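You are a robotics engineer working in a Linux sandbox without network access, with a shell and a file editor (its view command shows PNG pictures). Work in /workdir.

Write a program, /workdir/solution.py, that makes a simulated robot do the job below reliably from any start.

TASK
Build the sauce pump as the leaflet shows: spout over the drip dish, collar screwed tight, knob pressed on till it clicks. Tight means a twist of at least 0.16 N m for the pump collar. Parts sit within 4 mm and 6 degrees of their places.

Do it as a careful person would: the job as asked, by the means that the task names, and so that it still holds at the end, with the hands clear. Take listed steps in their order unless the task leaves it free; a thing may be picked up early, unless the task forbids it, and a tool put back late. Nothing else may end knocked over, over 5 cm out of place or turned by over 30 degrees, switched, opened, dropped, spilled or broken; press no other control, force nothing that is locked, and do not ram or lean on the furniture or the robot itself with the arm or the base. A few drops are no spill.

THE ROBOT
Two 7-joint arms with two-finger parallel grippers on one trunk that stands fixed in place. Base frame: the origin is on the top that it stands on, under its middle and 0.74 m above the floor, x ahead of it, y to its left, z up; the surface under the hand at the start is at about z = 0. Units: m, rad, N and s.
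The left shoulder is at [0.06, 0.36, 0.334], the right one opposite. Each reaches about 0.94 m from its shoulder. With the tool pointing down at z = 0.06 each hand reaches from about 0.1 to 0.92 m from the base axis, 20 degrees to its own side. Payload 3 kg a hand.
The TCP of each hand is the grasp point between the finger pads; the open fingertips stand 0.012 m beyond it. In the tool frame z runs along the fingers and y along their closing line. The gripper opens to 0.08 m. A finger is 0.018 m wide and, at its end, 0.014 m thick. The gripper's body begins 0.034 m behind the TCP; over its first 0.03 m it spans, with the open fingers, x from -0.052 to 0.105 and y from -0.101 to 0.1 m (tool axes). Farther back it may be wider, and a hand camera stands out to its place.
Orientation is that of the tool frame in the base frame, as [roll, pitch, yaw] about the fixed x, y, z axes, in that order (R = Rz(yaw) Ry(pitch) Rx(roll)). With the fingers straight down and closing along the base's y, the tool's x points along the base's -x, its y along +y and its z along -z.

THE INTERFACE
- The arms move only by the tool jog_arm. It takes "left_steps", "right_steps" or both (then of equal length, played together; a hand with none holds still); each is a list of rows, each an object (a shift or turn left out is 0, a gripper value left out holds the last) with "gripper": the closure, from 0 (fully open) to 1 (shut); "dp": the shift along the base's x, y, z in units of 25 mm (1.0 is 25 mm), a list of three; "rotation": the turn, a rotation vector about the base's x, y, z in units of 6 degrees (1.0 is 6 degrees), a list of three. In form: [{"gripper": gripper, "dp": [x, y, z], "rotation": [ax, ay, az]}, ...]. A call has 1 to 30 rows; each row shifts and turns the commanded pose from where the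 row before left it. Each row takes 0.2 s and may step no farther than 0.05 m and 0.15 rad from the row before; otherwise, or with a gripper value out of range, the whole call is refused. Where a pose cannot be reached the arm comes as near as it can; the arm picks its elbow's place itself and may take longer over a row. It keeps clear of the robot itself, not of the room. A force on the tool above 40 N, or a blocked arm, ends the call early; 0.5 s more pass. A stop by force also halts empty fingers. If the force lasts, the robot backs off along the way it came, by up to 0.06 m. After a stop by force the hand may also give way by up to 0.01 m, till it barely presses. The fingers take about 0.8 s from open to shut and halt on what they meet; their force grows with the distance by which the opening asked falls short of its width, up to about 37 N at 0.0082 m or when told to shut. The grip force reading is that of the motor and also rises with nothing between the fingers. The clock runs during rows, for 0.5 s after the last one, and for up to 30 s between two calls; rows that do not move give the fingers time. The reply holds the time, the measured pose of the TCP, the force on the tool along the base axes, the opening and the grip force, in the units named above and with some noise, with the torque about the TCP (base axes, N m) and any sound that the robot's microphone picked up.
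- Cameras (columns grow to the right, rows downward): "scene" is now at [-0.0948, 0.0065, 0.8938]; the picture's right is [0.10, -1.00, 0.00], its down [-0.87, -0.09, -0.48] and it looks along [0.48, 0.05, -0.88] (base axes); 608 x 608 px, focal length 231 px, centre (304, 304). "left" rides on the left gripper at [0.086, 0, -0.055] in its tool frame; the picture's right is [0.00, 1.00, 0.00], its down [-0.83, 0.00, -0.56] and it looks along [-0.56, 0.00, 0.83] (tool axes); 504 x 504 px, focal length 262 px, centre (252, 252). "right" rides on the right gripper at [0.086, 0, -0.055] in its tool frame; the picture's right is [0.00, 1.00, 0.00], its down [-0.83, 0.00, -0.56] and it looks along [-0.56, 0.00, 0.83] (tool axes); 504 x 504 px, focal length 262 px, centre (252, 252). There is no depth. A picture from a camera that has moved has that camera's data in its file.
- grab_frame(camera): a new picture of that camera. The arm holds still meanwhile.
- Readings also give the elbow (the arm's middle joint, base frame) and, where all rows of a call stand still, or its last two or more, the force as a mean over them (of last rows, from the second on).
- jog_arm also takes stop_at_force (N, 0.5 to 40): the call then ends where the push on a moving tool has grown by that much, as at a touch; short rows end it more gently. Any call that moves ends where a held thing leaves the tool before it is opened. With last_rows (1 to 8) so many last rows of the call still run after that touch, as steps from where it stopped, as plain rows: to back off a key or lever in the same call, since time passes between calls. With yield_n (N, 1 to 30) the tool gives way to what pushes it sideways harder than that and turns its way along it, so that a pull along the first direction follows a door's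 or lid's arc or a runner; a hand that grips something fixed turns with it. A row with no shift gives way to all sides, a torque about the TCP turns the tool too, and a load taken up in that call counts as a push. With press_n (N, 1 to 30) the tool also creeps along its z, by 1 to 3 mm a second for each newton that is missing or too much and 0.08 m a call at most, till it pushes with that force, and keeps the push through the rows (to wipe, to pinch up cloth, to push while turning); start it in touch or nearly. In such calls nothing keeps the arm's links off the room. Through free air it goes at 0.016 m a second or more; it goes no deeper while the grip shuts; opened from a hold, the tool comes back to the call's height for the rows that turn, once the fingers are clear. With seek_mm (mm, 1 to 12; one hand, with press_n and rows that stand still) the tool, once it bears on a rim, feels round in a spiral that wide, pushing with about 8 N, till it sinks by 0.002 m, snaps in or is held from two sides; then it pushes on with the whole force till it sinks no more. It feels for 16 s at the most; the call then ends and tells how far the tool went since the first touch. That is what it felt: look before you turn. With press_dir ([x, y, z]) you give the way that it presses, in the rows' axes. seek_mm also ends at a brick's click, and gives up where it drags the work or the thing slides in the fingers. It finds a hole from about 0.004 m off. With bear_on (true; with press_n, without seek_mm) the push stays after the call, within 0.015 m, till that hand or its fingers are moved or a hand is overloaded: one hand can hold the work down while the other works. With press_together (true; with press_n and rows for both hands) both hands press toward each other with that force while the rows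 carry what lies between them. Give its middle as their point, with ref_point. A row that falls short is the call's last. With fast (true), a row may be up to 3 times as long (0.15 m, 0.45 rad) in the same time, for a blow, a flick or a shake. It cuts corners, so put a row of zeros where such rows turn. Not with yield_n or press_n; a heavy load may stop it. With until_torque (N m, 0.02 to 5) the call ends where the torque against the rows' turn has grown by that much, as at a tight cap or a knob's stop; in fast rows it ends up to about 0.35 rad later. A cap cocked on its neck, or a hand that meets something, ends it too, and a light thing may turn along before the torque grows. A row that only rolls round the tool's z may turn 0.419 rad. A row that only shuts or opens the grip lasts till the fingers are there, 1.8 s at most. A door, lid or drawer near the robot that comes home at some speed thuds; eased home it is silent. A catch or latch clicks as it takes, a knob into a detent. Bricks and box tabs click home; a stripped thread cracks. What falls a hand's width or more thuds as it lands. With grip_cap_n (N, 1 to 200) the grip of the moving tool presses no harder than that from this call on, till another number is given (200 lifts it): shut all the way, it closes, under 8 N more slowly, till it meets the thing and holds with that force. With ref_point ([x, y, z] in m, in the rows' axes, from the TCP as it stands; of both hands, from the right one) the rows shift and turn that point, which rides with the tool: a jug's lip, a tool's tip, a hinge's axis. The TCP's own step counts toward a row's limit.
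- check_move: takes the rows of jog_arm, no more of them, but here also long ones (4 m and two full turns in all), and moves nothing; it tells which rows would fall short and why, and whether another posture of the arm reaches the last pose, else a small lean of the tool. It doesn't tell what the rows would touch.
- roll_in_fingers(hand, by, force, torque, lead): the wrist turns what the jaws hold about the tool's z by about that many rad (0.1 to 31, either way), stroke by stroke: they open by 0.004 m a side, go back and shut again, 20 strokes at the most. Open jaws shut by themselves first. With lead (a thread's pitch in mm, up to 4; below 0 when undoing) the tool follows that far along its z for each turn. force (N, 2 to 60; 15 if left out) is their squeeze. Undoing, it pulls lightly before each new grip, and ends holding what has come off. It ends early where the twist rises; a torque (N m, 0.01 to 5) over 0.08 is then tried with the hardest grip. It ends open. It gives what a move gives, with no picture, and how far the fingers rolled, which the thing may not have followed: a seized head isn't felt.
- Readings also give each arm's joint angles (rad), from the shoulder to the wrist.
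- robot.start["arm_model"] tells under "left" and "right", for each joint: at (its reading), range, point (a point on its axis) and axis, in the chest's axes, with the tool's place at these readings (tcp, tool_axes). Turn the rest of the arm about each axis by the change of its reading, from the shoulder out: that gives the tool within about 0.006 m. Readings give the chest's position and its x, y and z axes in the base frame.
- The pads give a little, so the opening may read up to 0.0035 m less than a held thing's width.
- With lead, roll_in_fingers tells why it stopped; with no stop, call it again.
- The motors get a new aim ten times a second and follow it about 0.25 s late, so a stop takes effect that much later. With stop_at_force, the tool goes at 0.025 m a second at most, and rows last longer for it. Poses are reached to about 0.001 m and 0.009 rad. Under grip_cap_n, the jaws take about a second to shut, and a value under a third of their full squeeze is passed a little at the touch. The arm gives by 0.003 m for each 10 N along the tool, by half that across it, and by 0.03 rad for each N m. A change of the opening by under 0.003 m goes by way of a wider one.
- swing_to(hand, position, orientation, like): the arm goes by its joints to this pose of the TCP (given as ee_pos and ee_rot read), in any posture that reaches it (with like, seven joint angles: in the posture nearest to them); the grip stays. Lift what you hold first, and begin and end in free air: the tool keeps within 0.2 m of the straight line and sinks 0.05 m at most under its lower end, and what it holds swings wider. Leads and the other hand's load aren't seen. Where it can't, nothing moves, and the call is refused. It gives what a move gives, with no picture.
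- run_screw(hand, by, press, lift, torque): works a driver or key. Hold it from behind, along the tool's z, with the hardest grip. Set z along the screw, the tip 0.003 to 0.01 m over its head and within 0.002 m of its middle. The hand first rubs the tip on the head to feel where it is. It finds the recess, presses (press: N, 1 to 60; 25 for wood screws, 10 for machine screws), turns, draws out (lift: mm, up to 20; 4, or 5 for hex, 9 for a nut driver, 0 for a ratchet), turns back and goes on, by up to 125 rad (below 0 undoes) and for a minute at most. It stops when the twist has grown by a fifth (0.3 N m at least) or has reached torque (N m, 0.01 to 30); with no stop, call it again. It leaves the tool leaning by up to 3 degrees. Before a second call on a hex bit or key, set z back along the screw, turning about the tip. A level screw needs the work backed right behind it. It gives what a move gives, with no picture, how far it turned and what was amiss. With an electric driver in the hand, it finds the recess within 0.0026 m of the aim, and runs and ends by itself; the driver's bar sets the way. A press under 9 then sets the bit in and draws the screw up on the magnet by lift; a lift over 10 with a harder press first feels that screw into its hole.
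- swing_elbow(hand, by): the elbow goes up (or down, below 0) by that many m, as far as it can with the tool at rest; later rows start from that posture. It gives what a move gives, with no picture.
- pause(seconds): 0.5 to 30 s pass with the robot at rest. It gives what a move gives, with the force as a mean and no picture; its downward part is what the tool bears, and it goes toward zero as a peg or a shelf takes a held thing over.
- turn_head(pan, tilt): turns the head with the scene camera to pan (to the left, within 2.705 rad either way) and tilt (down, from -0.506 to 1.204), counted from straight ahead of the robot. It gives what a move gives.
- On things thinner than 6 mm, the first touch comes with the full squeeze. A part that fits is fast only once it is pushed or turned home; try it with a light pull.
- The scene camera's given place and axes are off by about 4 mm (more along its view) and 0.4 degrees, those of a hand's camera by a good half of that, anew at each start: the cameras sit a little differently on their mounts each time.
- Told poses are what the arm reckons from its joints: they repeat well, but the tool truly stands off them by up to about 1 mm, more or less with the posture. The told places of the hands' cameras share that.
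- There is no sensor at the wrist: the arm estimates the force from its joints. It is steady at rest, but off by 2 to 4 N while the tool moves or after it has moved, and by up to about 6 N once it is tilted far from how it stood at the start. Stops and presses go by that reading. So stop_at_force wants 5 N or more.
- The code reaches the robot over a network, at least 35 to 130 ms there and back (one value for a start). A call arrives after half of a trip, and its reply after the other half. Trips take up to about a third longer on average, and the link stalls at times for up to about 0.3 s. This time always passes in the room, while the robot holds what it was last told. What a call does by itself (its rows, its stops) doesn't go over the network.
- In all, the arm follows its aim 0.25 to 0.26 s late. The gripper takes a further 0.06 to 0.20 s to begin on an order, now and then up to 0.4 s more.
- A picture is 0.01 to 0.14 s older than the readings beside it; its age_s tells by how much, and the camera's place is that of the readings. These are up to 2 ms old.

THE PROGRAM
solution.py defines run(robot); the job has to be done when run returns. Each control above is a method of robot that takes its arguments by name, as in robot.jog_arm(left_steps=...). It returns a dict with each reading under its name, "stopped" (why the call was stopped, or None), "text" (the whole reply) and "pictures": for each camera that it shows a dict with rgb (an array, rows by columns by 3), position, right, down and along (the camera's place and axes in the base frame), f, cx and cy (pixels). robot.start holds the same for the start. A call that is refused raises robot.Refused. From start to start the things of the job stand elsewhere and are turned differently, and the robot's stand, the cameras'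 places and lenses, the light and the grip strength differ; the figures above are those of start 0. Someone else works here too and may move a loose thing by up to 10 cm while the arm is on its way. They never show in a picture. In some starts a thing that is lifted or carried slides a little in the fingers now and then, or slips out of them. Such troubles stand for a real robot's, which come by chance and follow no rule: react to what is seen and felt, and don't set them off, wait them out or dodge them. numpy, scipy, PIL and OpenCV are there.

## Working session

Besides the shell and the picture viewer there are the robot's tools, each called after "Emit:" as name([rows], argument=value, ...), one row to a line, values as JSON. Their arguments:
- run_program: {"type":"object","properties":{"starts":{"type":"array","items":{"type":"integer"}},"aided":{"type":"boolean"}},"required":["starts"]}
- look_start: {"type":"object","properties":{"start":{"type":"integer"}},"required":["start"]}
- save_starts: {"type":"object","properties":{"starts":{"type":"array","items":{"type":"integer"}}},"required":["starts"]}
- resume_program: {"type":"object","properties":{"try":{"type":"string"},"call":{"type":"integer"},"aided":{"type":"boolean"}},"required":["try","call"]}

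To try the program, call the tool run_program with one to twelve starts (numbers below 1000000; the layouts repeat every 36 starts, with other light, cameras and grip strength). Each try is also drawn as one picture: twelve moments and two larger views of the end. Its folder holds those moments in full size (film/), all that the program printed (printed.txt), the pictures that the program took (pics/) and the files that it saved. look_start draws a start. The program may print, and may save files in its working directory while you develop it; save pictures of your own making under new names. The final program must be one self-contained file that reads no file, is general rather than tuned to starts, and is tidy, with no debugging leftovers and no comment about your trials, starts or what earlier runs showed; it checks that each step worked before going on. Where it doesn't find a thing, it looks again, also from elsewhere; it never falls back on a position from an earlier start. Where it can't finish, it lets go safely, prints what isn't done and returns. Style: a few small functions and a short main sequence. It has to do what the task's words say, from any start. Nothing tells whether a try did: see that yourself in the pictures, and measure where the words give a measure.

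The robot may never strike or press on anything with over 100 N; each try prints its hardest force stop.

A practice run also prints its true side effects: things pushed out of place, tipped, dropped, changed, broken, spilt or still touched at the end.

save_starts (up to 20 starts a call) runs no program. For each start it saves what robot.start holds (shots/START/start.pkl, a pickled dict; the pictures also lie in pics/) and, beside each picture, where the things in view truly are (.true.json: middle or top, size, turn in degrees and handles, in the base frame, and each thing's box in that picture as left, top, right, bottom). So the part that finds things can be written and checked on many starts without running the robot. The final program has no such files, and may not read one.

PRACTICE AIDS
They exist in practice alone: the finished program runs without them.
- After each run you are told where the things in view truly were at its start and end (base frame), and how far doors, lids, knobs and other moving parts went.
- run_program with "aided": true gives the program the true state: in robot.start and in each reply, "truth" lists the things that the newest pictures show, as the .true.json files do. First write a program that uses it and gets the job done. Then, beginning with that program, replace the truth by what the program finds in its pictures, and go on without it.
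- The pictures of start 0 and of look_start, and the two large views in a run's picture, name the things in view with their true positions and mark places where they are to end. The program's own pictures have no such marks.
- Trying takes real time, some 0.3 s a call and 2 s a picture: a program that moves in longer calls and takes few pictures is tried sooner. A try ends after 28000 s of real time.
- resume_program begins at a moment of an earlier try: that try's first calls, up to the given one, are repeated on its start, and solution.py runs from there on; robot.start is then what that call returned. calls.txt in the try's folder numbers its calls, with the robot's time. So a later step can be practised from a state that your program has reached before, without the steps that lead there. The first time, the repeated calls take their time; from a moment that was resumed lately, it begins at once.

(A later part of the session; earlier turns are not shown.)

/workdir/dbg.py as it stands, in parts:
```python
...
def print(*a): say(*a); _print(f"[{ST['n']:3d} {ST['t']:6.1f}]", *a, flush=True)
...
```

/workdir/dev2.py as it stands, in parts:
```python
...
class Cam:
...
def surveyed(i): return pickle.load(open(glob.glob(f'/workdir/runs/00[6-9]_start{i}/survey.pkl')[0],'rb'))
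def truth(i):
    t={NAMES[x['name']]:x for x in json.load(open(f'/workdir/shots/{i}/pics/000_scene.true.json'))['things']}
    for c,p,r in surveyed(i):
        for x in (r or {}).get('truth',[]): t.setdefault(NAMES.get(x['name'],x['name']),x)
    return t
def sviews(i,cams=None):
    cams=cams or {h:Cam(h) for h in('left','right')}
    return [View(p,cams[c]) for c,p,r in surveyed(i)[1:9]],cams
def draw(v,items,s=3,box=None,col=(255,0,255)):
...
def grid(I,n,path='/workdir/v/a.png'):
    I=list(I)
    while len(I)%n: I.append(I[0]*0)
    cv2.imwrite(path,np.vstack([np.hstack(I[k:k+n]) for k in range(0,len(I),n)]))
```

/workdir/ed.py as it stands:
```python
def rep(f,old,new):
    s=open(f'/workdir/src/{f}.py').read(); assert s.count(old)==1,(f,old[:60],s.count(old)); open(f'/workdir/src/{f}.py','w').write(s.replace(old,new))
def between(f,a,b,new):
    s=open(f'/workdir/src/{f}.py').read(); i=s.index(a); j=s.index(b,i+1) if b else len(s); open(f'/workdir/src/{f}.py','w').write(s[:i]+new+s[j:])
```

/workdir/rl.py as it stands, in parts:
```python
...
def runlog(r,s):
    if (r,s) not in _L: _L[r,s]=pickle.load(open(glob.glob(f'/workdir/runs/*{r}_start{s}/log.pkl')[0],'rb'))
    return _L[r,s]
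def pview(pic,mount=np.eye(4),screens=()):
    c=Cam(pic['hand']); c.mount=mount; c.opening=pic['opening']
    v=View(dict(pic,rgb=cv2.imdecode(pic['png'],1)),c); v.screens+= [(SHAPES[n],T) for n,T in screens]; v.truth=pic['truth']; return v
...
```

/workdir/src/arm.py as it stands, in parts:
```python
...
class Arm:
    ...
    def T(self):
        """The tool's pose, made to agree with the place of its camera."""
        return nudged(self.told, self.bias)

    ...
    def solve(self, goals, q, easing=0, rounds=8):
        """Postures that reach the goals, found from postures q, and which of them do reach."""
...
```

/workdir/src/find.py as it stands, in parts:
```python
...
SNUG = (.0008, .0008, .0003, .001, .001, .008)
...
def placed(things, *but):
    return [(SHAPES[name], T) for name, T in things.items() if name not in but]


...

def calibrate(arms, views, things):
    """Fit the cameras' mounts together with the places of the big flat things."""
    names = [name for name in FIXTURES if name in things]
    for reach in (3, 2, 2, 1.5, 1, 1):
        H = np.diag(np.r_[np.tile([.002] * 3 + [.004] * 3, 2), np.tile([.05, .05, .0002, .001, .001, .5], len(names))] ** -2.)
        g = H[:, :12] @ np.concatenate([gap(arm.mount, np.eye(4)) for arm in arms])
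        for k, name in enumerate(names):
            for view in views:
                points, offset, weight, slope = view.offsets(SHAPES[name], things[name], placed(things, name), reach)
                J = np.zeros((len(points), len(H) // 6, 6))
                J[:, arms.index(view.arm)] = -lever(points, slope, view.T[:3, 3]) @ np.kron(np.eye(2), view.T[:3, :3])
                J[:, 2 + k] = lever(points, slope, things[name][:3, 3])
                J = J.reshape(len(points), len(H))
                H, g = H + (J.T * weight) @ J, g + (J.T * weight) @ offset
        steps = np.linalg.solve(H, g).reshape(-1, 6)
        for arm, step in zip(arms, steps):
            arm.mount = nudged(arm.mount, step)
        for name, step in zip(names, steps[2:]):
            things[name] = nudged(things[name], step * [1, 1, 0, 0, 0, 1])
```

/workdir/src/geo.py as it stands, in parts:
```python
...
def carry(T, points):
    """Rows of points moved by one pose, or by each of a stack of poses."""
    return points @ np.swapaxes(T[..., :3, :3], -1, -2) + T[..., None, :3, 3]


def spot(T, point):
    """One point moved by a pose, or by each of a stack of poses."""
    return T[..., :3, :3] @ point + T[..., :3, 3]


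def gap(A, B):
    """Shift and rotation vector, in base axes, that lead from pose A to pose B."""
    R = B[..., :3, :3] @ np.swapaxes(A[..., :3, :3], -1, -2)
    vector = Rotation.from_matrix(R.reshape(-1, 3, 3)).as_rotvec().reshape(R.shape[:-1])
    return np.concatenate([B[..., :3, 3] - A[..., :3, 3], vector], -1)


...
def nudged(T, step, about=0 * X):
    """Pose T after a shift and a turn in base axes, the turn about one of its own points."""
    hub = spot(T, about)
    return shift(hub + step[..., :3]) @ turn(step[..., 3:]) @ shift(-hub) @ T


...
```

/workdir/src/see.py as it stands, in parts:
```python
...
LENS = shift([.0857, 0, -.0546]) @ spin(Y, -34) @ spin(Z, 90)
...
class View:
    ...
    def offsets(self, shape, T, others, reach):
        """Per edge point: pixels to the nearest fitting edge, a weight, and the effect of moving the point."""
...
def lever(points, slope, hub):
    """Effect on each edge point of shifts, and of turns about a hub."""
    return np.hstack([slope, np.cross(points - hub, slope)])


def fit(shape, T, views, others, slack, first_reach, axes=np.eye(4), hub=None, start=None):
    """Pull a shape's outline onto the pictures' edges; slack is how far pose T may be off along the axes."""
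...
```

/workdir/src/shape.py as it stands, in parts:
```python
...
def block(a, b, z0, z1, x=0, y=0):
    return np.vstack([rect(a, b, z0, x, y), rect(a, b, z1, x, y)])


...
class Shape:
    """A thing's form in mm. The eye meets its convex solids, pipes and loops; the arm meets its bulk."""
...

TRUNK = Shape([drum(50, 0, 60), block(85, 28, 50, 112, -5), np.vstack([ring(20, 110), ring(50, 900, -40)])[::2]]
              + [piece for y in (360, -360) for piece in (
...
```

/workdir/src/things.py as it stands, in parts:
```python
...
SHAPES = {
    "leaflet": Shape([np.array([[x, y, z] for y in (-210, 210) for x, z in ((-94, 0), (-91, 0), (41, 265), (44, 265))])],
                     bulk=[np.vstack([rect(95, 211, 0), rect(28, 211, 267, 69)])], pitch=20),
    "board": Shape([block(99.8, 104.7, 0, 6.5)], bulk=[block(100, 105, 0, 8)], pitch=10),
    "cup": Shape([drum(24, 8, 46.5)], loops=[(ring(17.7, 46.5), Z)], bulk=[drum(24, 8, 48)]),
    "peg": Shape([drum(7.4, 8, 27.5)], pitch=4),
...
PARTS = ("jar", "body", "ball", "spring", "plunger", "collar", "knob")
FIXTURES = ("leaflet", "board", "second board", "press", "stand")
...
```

```bash
cd /workdir && cat > t16.py <<'E'
exec(open('rl.py').read().split("if __name__")[0])
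I=[]
for i in (0,7,22):
    V,cams=sviews(i); W,M=pickle.load(open(f'fits/{i}.pkl','rb'))
    for v in (V[1],V[5]):
        print(i,v.arm.hand,gap(np.eye(4),M[v.arm.hand])*1000)
        im=draw(v,[],4); I.append(np.hstack([im[360:760,330:730],im[360:760,2016-730:2016-330]]))
grid(I,2)
E
rm -f v/a.png; python3 t16.py
```

```text
0 left [-1.9915 -1.3222 -0.3562  0.5382 -2.6736 -5.2788]
0 right [-0.916  -3.2039 -0.4225 -2.5384 -0.5724 -0.4573]
7 left [ 0.1894  2.3883  0.803   3.2114 -0.361  -1.4283]
7 right [ 0.1494 -1.4908 -2.18   -5.0304  1.5042  2.8573]
22 left [-2.3763  1.3157 -1.7156  1.3417  6.0894 -4.6465]
22 right [-1.0316 -0.2265 -0.5452 -4.204   1.2412 -4.2042]
```

View /workdir/v/a.png

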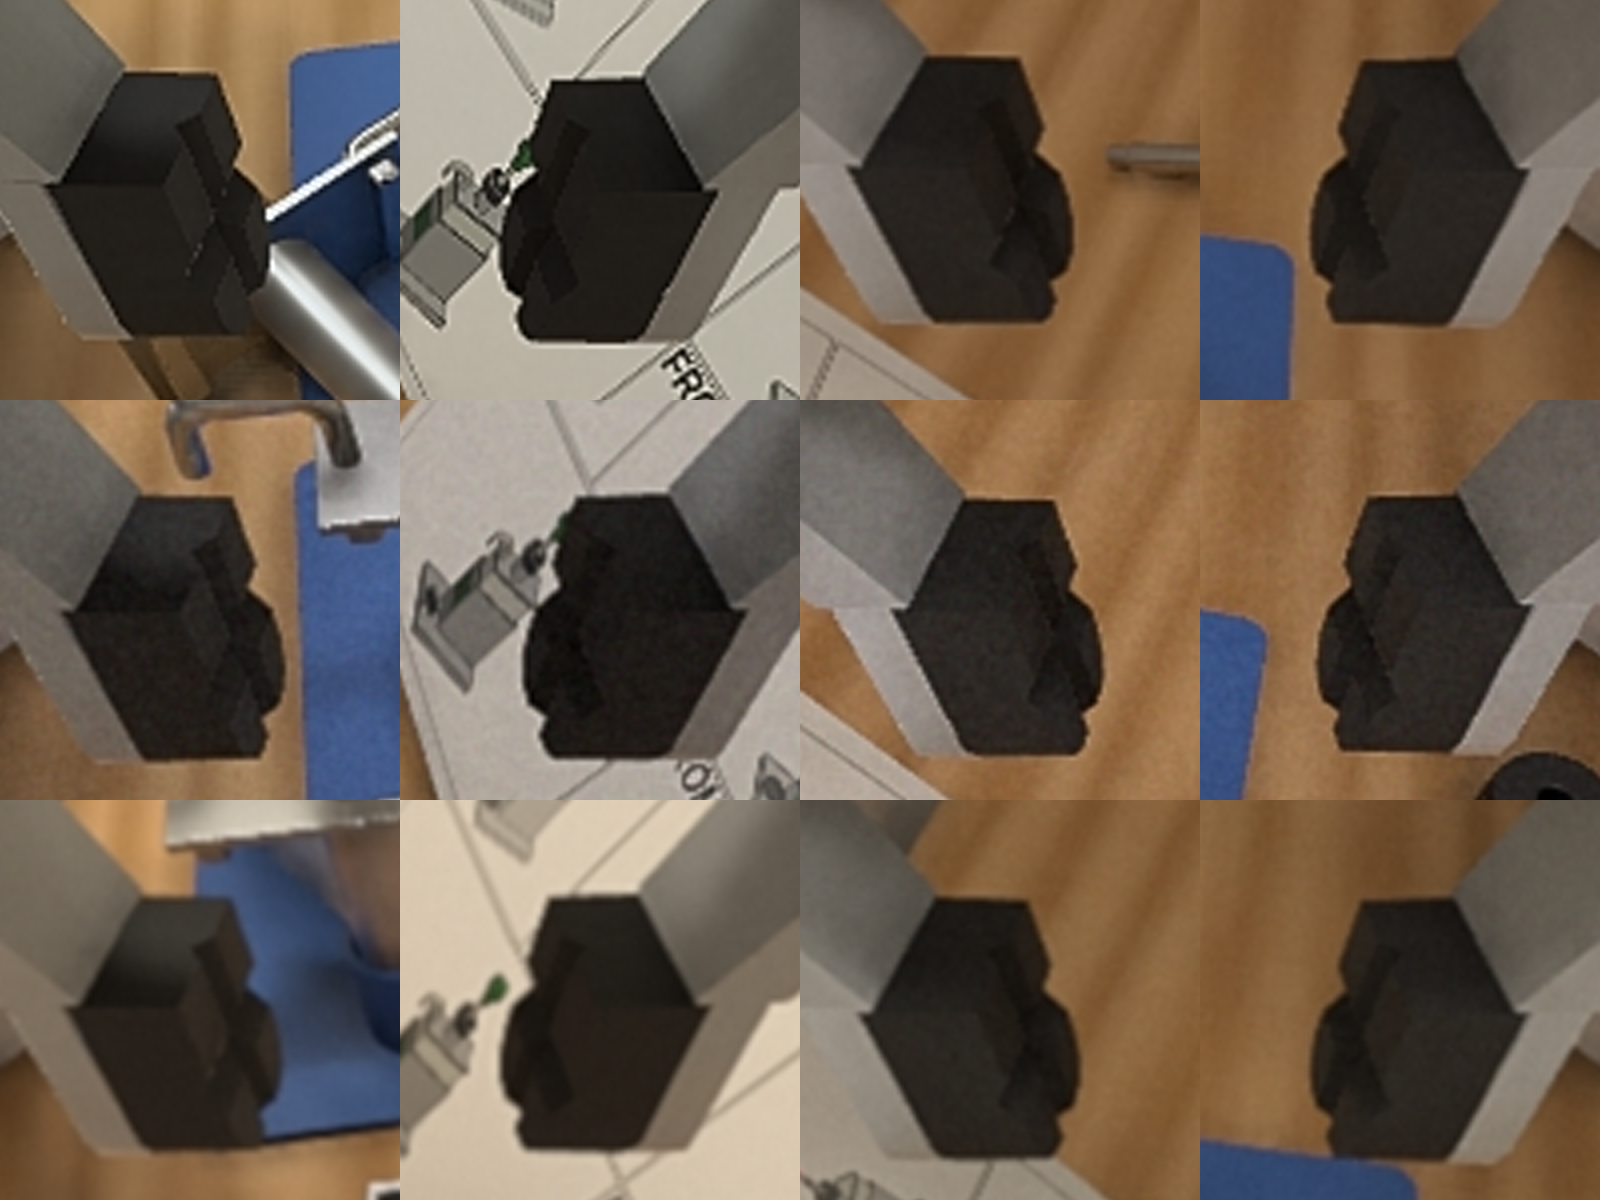

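```bash
cd /workdir && python3 - <<'E'
exec(open('ed.py').read())
rep('shape','''TRUNK = Shape(''','''PAD = np.array([[-9, 49, -6], [-9, 41, -6], [-9, 41, 1], [0, 39, 6], [9, 41, 12], [9, 49, 12], [9, 50, -6]])
PADS = Shape(loops=[(PAD * [1, side, 1], X) for side in (1, -1)], bulk=[block(9, 50, -6, 12)], pitch=1.5)  # fully open
TRUNK = Shape(''')
between('find','def calibrate(',None,'''def calibrate(arms, views, things):
    """Fit the cameras' mounts to the open finger pads and, together with their places, to the big flat things."""
    names, bare = [name for name in FIXTURES if name in things], [copy(view) for view in views]
    for view in bare:
        view.screens = []
    for reach in (7, 5, 3, 2, 2, 1.5, 1, 1):
        H = np.diag(np.r_[np.tile([.002] * 3 + [.004] * 3, 2), np.tile([.05, .05, .0002, .001, .001, .5], len(names))] ** -2.)
        g = H[:, :12] @ np.concatenate([gap(arm.mount, np.eye(4)) for arm in arms])
        sightings = [(view, None, view.offsets(PADS, view.tool, [], reach)) for view in bare]
        sightings += [(view, name, view.offsets(SHAPES[name], things[name], placed(things, name), min(reach, 3)))
                      for view in views for name in names]
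        for view, name, (points, offset, weight, slope) in sightings:
            J = np.zeros((len(points), len(H) // 6, 6))
            J[:, arms.index(view.arm)] = -lever(points, slope, view.T[:3, 3]) @ np.kron(np.eye(2), view.T[:3, :3])
            if name:
                J[:, 2 + names.index(name)] = lever(points, slope, things[name][:3, 3])
            J = J.reshape(len(points), len(H))
            H, g = H + (J.T * weight) @ J, g + (J.T * weight) @ offset
        steps = np.linalg.solve(H, g).reshape(-1, 6)
        for arm, step in zip(arms, steps):
            arm.mount = nudged(arm.mount, step)
        for name, step in zip(names, steps[2:]):
            things[name] = nudged(things[name], step * [1, 1, 0, 0, 0, 1])
''')
E
cat > t17.py <<'E'
exec(open('rl.py').read().split("if __name__")[0])
V,cams=sviews(7); W,M=pickle.load(open(f'fits/7.pkl','rb')); v=V[1]; v.arm.mount=M['left']
px=np.array([(140,97),(232,97),(256,165),(285,275),(262,355),(143,357),(72,210)])+[330,360]; uv=504-px/4
C=inv(v.tool)@v.T; out=[]
for (a,b),x in zip(uv,(-9,-9,-9,0,9,9,9)):
    d=C[:3,:3]@np.r_[(np.array([a,b])-v.centre)/v.f,1]; out.append((C[:3,3]+d*(x/1000-C[0,3])/d[0])*1000)
print(np.round(out,1), [r and (r['left_grip_width'],r['right_grip_width']) for c,p,r in surveyed(7)][:4])
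E
python3 t17.py
```

```text
Traceback (most recent call last):
  File "/workdir/t17.py", line 7, in <module>
    print(np.round(out,1), [r and (r['left_grip_width'],r['right_grip_width']) for c,p,r in surveyed(7)][:4])
                                   ~^^^^^^^^^^^^^^^^^^^
KeyError: 'left_grip_width'
```

```bash
cd /workdir && sed -i 's/^print(np.round(out,1).*/print(np.round(out,1))/' t17.py && python3 t17.py
```

```text
[[-9.  48.  -5.3]
 [-9.  39.8 -5.3]
 [-9.  39.8  1.1]
 [ 0.  36.9  6.6]
 [ 9.  37.6  8.3]
 [ 9.  48.4  8.6]
 [ 9.  47.8 -6.1]]
```

```bash
cd /workdir && cat > t18.py <<'E'
exec(open('rl.py').read().split("if __name__")[0]); cv2.setNumThreads(1)
import multiprocessing as mp
def pads(P): return Shape(loops=[(P * [1, side, 1], X) for side in (1, -1)], bulk=[block(9, 50, -6, 12)], pitch=1.5)
def job(a):
    global PADS
    i,P=a; PADS=pads(P); V,cams=sviews(i); W,M=pickle.load(open(f'fits/{i}.pkl','rb'))
    calibrate(list(cams.values()),V,W); n=len(P); H=np.zeros((2*n,2*n)); g=np.zeros(2*n); rms=[]
    for v in V:
        v.screens=[]; pts,off,w,sl=v.offsets(PADS,v.tool,[],1.5); loc=carry(inv(v.tool),pts)*1000; s=np.sign(loc[:,1]); loc[:,1]*=s
        sl=sl@v.tool[:3,:3]/1000; sl[:,1]*=s; rms.append(np.sqrt((w*off**2).sum()/w.sum()))
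        for p,o,ww,q in zip(loc,off,w,sl):
            ts=[np.clip((p-P[k])@(P[(k+1)%n]-P[k])/norm(P[(k+1)%n]-P[k])**2,0,1) for k in range(n)]
            k=np.argmin([norm(P[k]+t*(P[(k+1)%n]-P[k])-p) for k,t in enumerate(ts)]); J=np.zeros((n,2)); J[k]+=q[1:]*(1-ts[k]); J[(k+1)%n]+=q[1:]*ts[k]; J=J.ravel()
            H+=ww*np.outer(J,J); g+=ww*J*o
    return H,g,[gap(np.eye(4),cams[h].mount) for h in cams],[gap(np.eye(4),M[h]) for h in cams],np.mean(rms)
P=np.array([[-9,48,-5.3],[-9,39.8,-5.3],[-9,39.8,1.1],[0,36.9,6.6],[9,37.6,8.3],[9,48.4,8.6],[9,47.8,-6.1]])+[0,0,0]
with mp.Pool(2) as pool:
  for it in range(4):
    R=pool.map(job,[(i,P) for i in range(36)])
    d=np.linalg.solve(sum(r[0] for r in R)+np.eye(2*len(P))*5,sum(r[1] for r in R)).reshape(-1,2); P=P+np.c_[np.zeros(len(P)),d]
    new=np.concatenate([r[2] for r in R])*1000; old=np.concatenate([r[3] for r in R])*1000
    print('mean',new.mean(0).round(2),'sd',new.std(0).round(2),'| old mean',old.mean(0).round(2),'sd',old.std(0).round(2),'diff sd',(new-old).std(0).round(2),'rms',np.round(np.percentile([r[4] for r in R],[0,50,100]),2))
    # re-centre: move the model so that the mean mount shift is nil
    m=LENS[:3,:3]@new.mean(0)[:3]; P=np.array([p-[m[0],0,m[2]] for p in P]); print(np.round(P,2).tolist(),flush=True)
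E
time python3 t18.py
```

```text
mean [-0.15  1.96  0.77  4.09 -0.17 -0.61] sd [1.36 1.25 2.68 2.85 2.37 3.25] | old mean [-0.38  0.17  0.7  -0.32  0.29 -0.55] sd [1.43 1.46 2.64 2.82 2.41 3.45] diff sd [0.53 0.8  0.69 2.11 1.3  0.73] rms [0.64 0.72 0.89]
[[-6.95, 47.82, -5.13], [-6.95, 39.72, -4.92], [-6.95, 39.77, 0.49], [2.05, 36.42, 6.39], [11.05, 37.81, 8.87], [11.05, 48.4, 9.1], [11.05, 48.46, -4.73]]
mean [-0.15 -0.57  0.3  -2.29 -0.26 -0.54] sd [1.35 1.23 2.71 2.88 2.39 3.1 ] | old mean [-0.38  0.17  0.7  -0.32  0.29 -0.55] sd [1.43 1.46 2.64 2.82 2.41 3.45] diff sd [0.54 0.85 0.74 2.27 1.27 0.66] rms [0.39 0.45 0.66]
[[-7.25, 47.79, -5.74], [-7.25, 39.72, -5.53], [-7.25, 39.73, -0.1], [1.75, 36.28, 5.56], [10.75, 37.79, 8.32], [10.75, 48.34, 8.54], [10.75, 48.47, -5.23]]
mean [-0.14  0.16 -0.03 -0.74 -0.27 -0.53] sd [1.37 1.25 2.7  2.9  2.35 3.12] | old mean [-0.38  0.17  0.7  -0.32  0.29 -0.55] sd [1.43 1.46 2.64 2.82 2.41 3.45] diff sd [0.53 0.85 0.76 2.22 1.27 0.64] rms [0.38 0.44 0.59]
[[-7.13, 47.77, -5.62], [-7.13, 39.7, -5.41], [-7.13, 39.72, 0.04], [1.87, 36.23, 5.55], [10.87, 37.76, 8.42], [10.87, 48.32, 8.64], [10.87, 48.44, -5.12]]
mean [-0.14 -0.01  0.06 -1.1  -0.28 -0.54] sd [1.37 1.25 2.7  2.91 2.35 3.12] | old mean [-0.38  0.17  0.7  -0.32  0.29 -0.55] sd [1.43 1.46 2.64 2.82 2.41 3.45] diff sd [0.53 0.85 0.76 2.23 1.26 0.64] rms [0.38 0.44 0.6 ]
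[[-7.11, 47.75, -5.68], [-7.11, 39.68, -5.46], [-7.11, 39.7, 0.04], [1.89, 36.19, 5.42], [10.89, 37.74, 8.35], [10.89, 48.29, 8.57], [10.89, 48.41, -5.17]]
real	1m20.747s
user	2m7.790s
sys	0m2.122s
```

```bash
cd /workdir && python3 - <<'E'
import numpy as np
P=np.array([[-7.11, 47.75, -5.68], [-7.11, 39.68, -5.46], [-7.11, 39.7, 0.04], [1.89, 36.19, 5.42], [10.89, 37.74, 8.35], [10.89, 48.29, 8.57], [10.89, 48.41, -5.17]])
c=np.array([85.7,0,-54.6]); Q=np.array([c+(p-c)*(x-c[0])/(p[0]-c[0]) for p,x in zip(P,(-9,-9,-9,0,9,9,9))]).round(1); print(Q.tolist())
exec(open('ed.py').read())
between('shape','PAD = np','PADS =',"PAD = np.array("+str(Q[:4].tolist()).replace('.0,',',')[:-1]+",\n                "+str(Q[4:].tolist()).replace('.0,',',')[1:]+")\n")
E
grep -A2 "^PAD =" src/shape.py; cat > t19.py <<'E'
exec(open('rl.py').read().split("if __name__")[0]); cv2.setNumThreads(1)
import multiprocessing as mp
def recal(r,s):
    LOG,pics,states=runlog(r,s); cams={h:Cam(h) for h in ('left','right')}; V=[]
    for p in pics[:8]:
        v=pview(p); v.arm=cams[p['hand']]; V.append(v)
    W=dict(LOG[0]['things']); calibrate(list(cams.values()),V,W); return {h:c.mount for h,c in cams.items()},W
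def job(a):
    r,s=a; LOG,pics,states=runlog(r,s); M,W=recal(r,s); out=[]
    for k,e in enumerate(LOG):
        if e['kind'] not in('sight','sight_load','confirm','sight_built'): continue
        if e['kind']=='sight_load' and LOG[k-1]['kind']=='sight_load': continue
        res=[]
        for new in (0,1):
            V=[pview(pics[i],M[pics[i]['hand']] if new else m,sc) for i,m,sc in e['views']]; n=e['name']; t=V[-1].truth.get(n)
            if not t or n=='spring': break
            sh=SHAPES[n]; mid=np.array([.0206,0,.0698]) if n=='body' else sh.middle
            if e['kind']=='sight_built': P=fit(sh,e['T'],V,placed(e['things'],n),SNUG,5,hub=0*X)
            else: P=fit(sh,e['T'],V,placed(e['things'],n),e['tight'],5,e['axes'],e['hub'],e['P'])
            d=(spot(P,mid)-t['centre'])*1000; res.append(V[-1].T[:3,:3].T@d)
        if len(res)==2 and norm(res[0])<10: out.append((r,s,k,e['kind'],n,V[-1].arm.hand,*res))
    return out
if __name__=='__main__':
  runs=[(d.split('/')[1][:3],int(d.split('/')[1].split('start')[1])) for d in sorted(glob.glob('runs/02[378]_start*/log.pkl'))]
  with mp.Pool(2) as pool: R=sum(pool.map(job,runs),[])
  pickle.dump(R,open('o19.pkl','wb'))
  for kind in ('sight','sight_load','sight_built','confirm'):
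    for n in ('stand',)+PARTS:
        x=[(o[6],o[7]) for o in R if o[3]==kind and o[4]==n]
        if x: x=np.array(x); print(kind,n,len(x),'old',x[:,0].mean(0).round(1),x[:,0].std(0).round(1),'new',x[:,1].mean(0).round(1),x[:,1].std(0).round(1),'max',norm(x,axis=2).max(0).round(1))
E
time python3 t19.py
```

```text
[[-9.0, 48.7, -4.7], [-9.0, 40.5, -4.5], [-9.0, 40.5, 1.2], [0.0, 37.0, 6.8], [9.0, 38.7, 9.9], [9.0, 49.5, 10.2], [9.0, 49.6, -3.9]]
PAD = np.array([[-9, 48.7, -4.7], [-9, 40.5, -4.5], [-9, 40.5, 1.2], [0, 37, 6.8],
                [9, 38.7, 9.9], [9, 49.5, 10.2], [9, 49.6, -3.9]])
PADS = Shape(loops=[(PAD * [1, side, 1], X) for side in (1, -1)], bulk=[block(9, 50, -6, 12)], pitch=1.5)  # fully open
sight jar 24 old [ 0.1 -0.   0.4] [0.7 1.1 1.3] new [ 0.1 -0.1  0. ] [0.7 0.9 0.6] max [3.7 2.2]
sight body 41 old [-0.2  0.   1.3] [0.9 1.  1.4] new [-0.3  0.1  0.7] [0.9 1.  0.8] max [5.2 4. ]
sight ball 16 old [ 0.3 -0.6 -0.1] [1.  0.8 0.5] new [ 0.3 -0.6 -0.1] [0.9 0.7 0.4] max [2.6 2.2]
sight plunger 17 old [ 0.1 -0.1 -0.4] [0.9 0.8 1.9] new [ 0.2 -0.2 -0.7] [0.9 0.9 1.8] max [5.1 5. ]
sight collar 14 old [ 0.  -0.2  0.1] [0.7 0.9 0.9] new [ 0.2 -0.3 -0.3] [0.6 0.8 0.7] max [2.8 2.5]
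sight knob 21 old [ 0.5  0.1 -0.5] [2.1 1.2 0.8] new [ 0.6  0.  -0.7] [2.1 1.1 0.8] max [9.6 9.5]
sight_load jar 57 old [ 0.2 -1.7  0.2] [1.  3.3 1.8] new [ 0.1 -1.6  0. ] [1.  3.  1.4] max [10.   8.9]
sight_load body 55 old [-0.4 -0.3  0.5] [0.8 1.4 1.2] new [-0.5 -0.5 -0.1] [0.9 1.4 1.1] max [4.2 4. ]
sight_load ball 32 old [ 0.3 -0.7 -0.4] [1.  0.9 1. ] new [ 0.3 -0.6 -0.6] [0.9 0.8 0.8] max [2.9 2.8]
sight_load plunger 60 old [-0.1 -0.3 -1.6] [0.9 0.9 1.9] new [ 0.  -0.4 -2. ] [0.9 0.9 1.8] max [5.5 5.3]
sight_load collar 52 old [-0.1 -0.6 -0.6] [0.9 0.9 1.4] new [ 0.1 -0.6 -1. ] [0.8 0.7 0.9] max [4.  3.5]
sight_load knob 79 old [ 0.3 -1.7  1.3] [0.7 1.7 2.9] new [ 0.5 -1.8  1.2] [0.7 1.8 3.2] max [ 9.9 10.3]
sight_built stand 99 old [ 0.1  0.2 -0.2] [0.9 0.7 0.5] new [ 0.1  0.2 -0.3] [0.9 0.6 0.5] max [3.9 3.7]
sight_built jar 59 old [ 0.5 -0.6  0.1] [1.2 1.4 1. ] new [ 0.4 -0.7  0. ] [1.2 1.4 1.2] max [4.6 5.5]
sight_built body 361 old [ 0.2 -0.   0.2] [1.  0.8 1.4] new [ 0.2 -0.2  0. ] [0.9 0.7 1.1] max [4.7 5. ]
sight_built plunger 117 old [ 0.5 -0.3 -0.1] [1.4 1.  1.1] new [ 0.6 -0.4 -0.1] [1.4 1.1 1.1] max [5.4 5.5]
confirm jar 16 old [ 0.1 -0.5  0.3] [1.1 0.9 1.2] new [ 0.1 -0.5  0.3] [1.2 0.8 1. ] max [3.6 4. ]
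confirm body 17 old [-0.1  0.   0.4] [1.  0.9 1.1] new [-0.1 -0.1  0.2] [0.9 0.8 0.8] max [3.1 2.5]
confirm plunger 14 old [ 0.2 -0.1  0.4] [1.  0.7 1.4] new [ 0.3 -0.2  0.4] [1.  0.7 1.4] max [3.1 2.9]
confirm collar 31 old [-0.4 -0.2  1. ] [0.9 0.8 2.5] new [-0.3 -0.3  0.9] [0.8 0.7 2.4] max [7.9 7.8]
confirm knob 13 old [-0.1 -0.5  0.5] [1.  0.6 2. ] new [-0.  -0.5  0.4] [0.9 0.7 1.9] max [4.9 4.6]
real	1m32.202s
user	2m29.972s
sys	0m2.720s
```

```bash
cd /workdir && python3 -c "
import pickle,numpy as np
for o in pickle.load(open('o19.pkl','rb')):
    if np.linalg.norm(o[7])>4 and not (o[0]=='023' and o[4] in('knob','jar')): print(*o[:6],o[7].round(1))
" | awk '{k=$1 $2 $4 $5; if (c[k]++<2) print}'; W=200 ./lg 028 77 0 999 'confirm|Mishap'; W=200 ./lg 028 77 255 280
```

```text
023 40 100 sight_load plunger left [ 0.3 -0.9 -4.1]
023 40 102 sight_load plunger left [ 0.2  0.3 -4.2]
023 40 147 sight_built plunger left [-3.4  2.1  2.6]
023 50 59 sight plunger left [-0.5  1.   4.5]
023 50 60 sight_load plunger left [0.5 3.8 3.3]
023 50 63 sight plunger right [ 1.9  0.1 -4.6]
023 50 89 confirm collar right [-1.1 -0.3  6.6]
023 50 95 confirm collar right [-1.9 -0.9  7.4]
027 45 73 sight_built body left [4.8 1.1 1. ]
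027 54 66 sight_load knob left [-0.  -1.4 -4.5]
028 77 8 sight_load jar right [-1.  -5.7 -1.1]
028 77 10 sight_load jar right [-1.2 -7.3 -2. ]
028 77 115 sight knob left [ 9.4  1.2 -0.7]
028 85 47 sight_load plunger left [ 1.3 -1.  -4.4]
028 94 106 sight_built plunger right [ 4.9 -1.3  2.2]
028 94 109 sight_built plunger right [ 4.9 -1.7  1.8]
028 94 124 confirm knob right [-1.  -0.4  4.5]
[92 136.2] Mishap: the jar doesn't go in.
[122 194.2] #50 confirm jar moved [-0.1 0. 0.1] [-0. -0. 0.] sup 0.88 | err [-1. -1.1 -0.3] tilt 0.0/0 yaw -11/-100.0
[142 233.2] #59 confirm body moved [0.5 -0.4 -0.5] [0. -0. 0.2] sup 0.75 | err [-0.8 -0.3 -0.5] tilt 0.0/0 yaw -10/80.0
[211 375.6] #86 confirm plunger moved [-0.1 -0.3 0.1] [0. -0. -0.] sup 0.54 | err [-1. 1.1 -0.6] tilt 0.0/0 yaw -9/25.0
[250 432.0] #109 confirm collar moved [0.9 -0.5 -0.] [-0. 0. -0.] sup 0.87 | err [1. 0.8 -0.3] tilt 0.0/0 yaw -10/-149.0
[267 574.6] #113 confirm collar moved [-0. -0.4 0.2] [0. -0. 0.] sup 0.77 | err [-0. -1.6 -0.3] tilt 0.0/0 yaw -12/-151.0
[274 590.6] Mishap: the fingers missed the knob.
[279 599.2] Mishap: the knob isn't where it was.
[326 672.6] #127 confirm knob moved [-0.5 -0.7 0.2] [0. 0. 0.] sup 0.69 | err [0.1 0.6 -0.4] tilt 0.0/0 yaw -12/-72.0
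[255 442.0] R jog 1 [-0.2 -1.2 -10.] {saf 15} -> [282. 74.8 241.1] w58.4 F [-1.4 -0.5 1.4] 
[256 443.2] R jog 1 [0.3 0.7 -15.4] {saf 15} -> [283.1 75.2 225.8] w58.4 F [0.4 1.4 0.] 
[257 443.2] #111 s_built body moved [-0.7 -1.7 0.] sup 0.81 | err [-1.5 -1.1 -0.5] tilt 0.0/0 yaw -10/80.0
[258 444.4] R jog 1 [-0.7 0.3 -10.] {saf 15} -> [282. 75.5 215.1] w58.4 F [0.8 3.3 1.4] 
[259 446.2] R jog 2 [0.4 -0.1 -29.4] {saf 15} -> [281.7 75.6 186.] w58.4 F [0.9 -0.2 3.7] 
[260 448.9] R jog 11 [0.7 -0.2 -10.3] {saf 5} -> [283.3 76.2 180.] w58.4 F [-0.5 0.6 1.3] STOP11 force 
[261 449.7] R jog 1 [0. 0. 0.5] {saf 15} -> [283.3 76.3 180.] w58.4 F [-0.6 0.9 0.9] 
[262 519.4] R roll_in_fingers {by 22, 'force': 30, 'torque': 0.3} -> [282.2 76.3 180.1] w69.0 F [2.1 1.3 1.8] 
[263 556.6] R roll_in_fingers {by 22, 'force': 30, 'torque': 0.3} -> [282.3 76.3 180.1] w68.0 F [-1.9 2.5 2.7] the twist at the wrist rose to the torque asked for 
[264 570.2] R roll_in_fingers {by 22, 'force': 30, 'torque': 0.3} -> [282. 76.3 180.1] w67.7 F [-0.5 1.4 0.2] the twist at the wrist rose to the torque asked for 
[265 571.3] R jog 1  0.016 -> [282. 76.3 180.1] w78.5 F [-0.7 1. 0.1] 
[266 574.6] R jog 4 [0.2 -0.3 70.] {saf 20} -> [281.8 75.5 250.5] w78.5 F [0.3 1.1 0.8] 
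[267 574.6] #112 s_built body moved [-1. -1.2 0.] sup 0.77 | err [-1. -0.4 -0.5] tilt 0.0/0 yaw -12/78.0
[267 574.6] #113 confirm collar moved [-0. -0.4 0.2] [0. -0. 0.] sup 0.77 | err [-0. -1.6 -0.3] tilt 0.0/0 yaw -12/-151.0
[267 574.6] ===== install knob
[267 574.6] choose knob 0.003 2.2s ('left', 'axis', array([0.03, 0.01, -1.]), 'open', 56, 'final', 0.61)
[268 579.2] R swing_to -> [432.7 -361.6 644.1] w78.5 F [2.2 2. 2.9] 
[269 581.8] L swing_to -> [497.2 12. 434.8] w56.1 F [-0.3 0.1 0.3] 
[270 584.1] L swing_to -> [344.7 -305.6 93.4] w56.1 F [1.1 -1.3 1.5] 
[271 584.1] #114 sight knob moved [0.7 1.5 0.3] [-0.5 0.2 -0.] sup 0.80 rat 0.76 | err [0.1 0.4 0.2] tilt 1.6/0 yaw -6/18.0
[272 586.5] L jog 1 [0.3 1.9 -15.3] {saf 15} -> [343.1 -304.6 77.7] w56.1 F [-1.3 -0.2 1.7] 
[273 589.2] L jog 3 [2.8 1. -54.5] {saf 10} -> [346.1 -303.4 23.5] w56.1 F [-0.6 0. 0.3] 
[274 590.6] L jog 1  1.0 -> [346. -303.4 23.4] w0.0 F [-0.5 -0.6 0.5] 
[274 590.6] Mishap: the fingers missed the knob.
[275 591.9] L jog 1  0.862 -> [346. -303.4 23.3] w10.9 F [-0.6 -0.5 0.7] 
[276 595.2] L jog 4 [-1.9 -0.1 70.] {saf 20} -> [344.6 -303.3 93.5] w10.9 F [1.8 -0.7 0.4] 
[276 595.2] choose knob 0.003 0.9s ('left', 'axis', array([0.03, 0. , -1.]), 'open', 56, 'final', 0.69)
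[277 597.8] L jog 1  0.300 -> [344.6 -303.4 94.] w55.4 F [1.9 -1. 1.4] 
[278 599.2] L swing_to -> [344.3 -303.7 93.4] w55.4 F [1.3 -1.4 0.] 
[279 599.2] #115 sight knob moved [-51.4 -14.1 -0.] [-0.3 0.1 -0.] sup 0.27 rat 0.16 | err [7.7 1.3 0.1] tilt 1.5/0 yaw -6/18.0
[279 599.2] Mishap: the knob isn't where it was.
[280 601.1] L swing_to -> [380.9 -234.3 267.8] w55.4 F [1. -0.3 -0.3] 
```

```bash
cd /workdir && W=200 ./lg 023 50 0 999 '#(88|89|94|95) '; rm -f v/a.png; S=2.5 N=3 python3 rl.py 023:50:89,95 028:94:106,124 028:77:8,10
```

```text
[256 454.7] #88 s_built body moved [2.4 0.2 0.1] sup 0.76 | err [-0.8 -1.6 -0.9] tilt 0.0/0 yaw -176/-86.0
[256 454.7] #89 confirm collar moved [-0.4 -0.7 3.9] [-0.7 -0.4 0.] sup 0.69 | err [-1.8 -1.8 -2.] tilt 0.8/0 yaw -176/-158.0
[313 559.3] #94 s_built body moved [0.5 1.1 0.2] sup 0.81 | err [-1.7 -0.7 -0.9] tilt 0.0/0 yaw -176/-86.0
[313 559.3] #95 confirm collar moved [-0.1 0. 5.1] [0.7 -0.1 0.] sup 0.78 | err [-2.4 -0.2 -1.8] tilt 0.7/0 yaw -176/62.0
```

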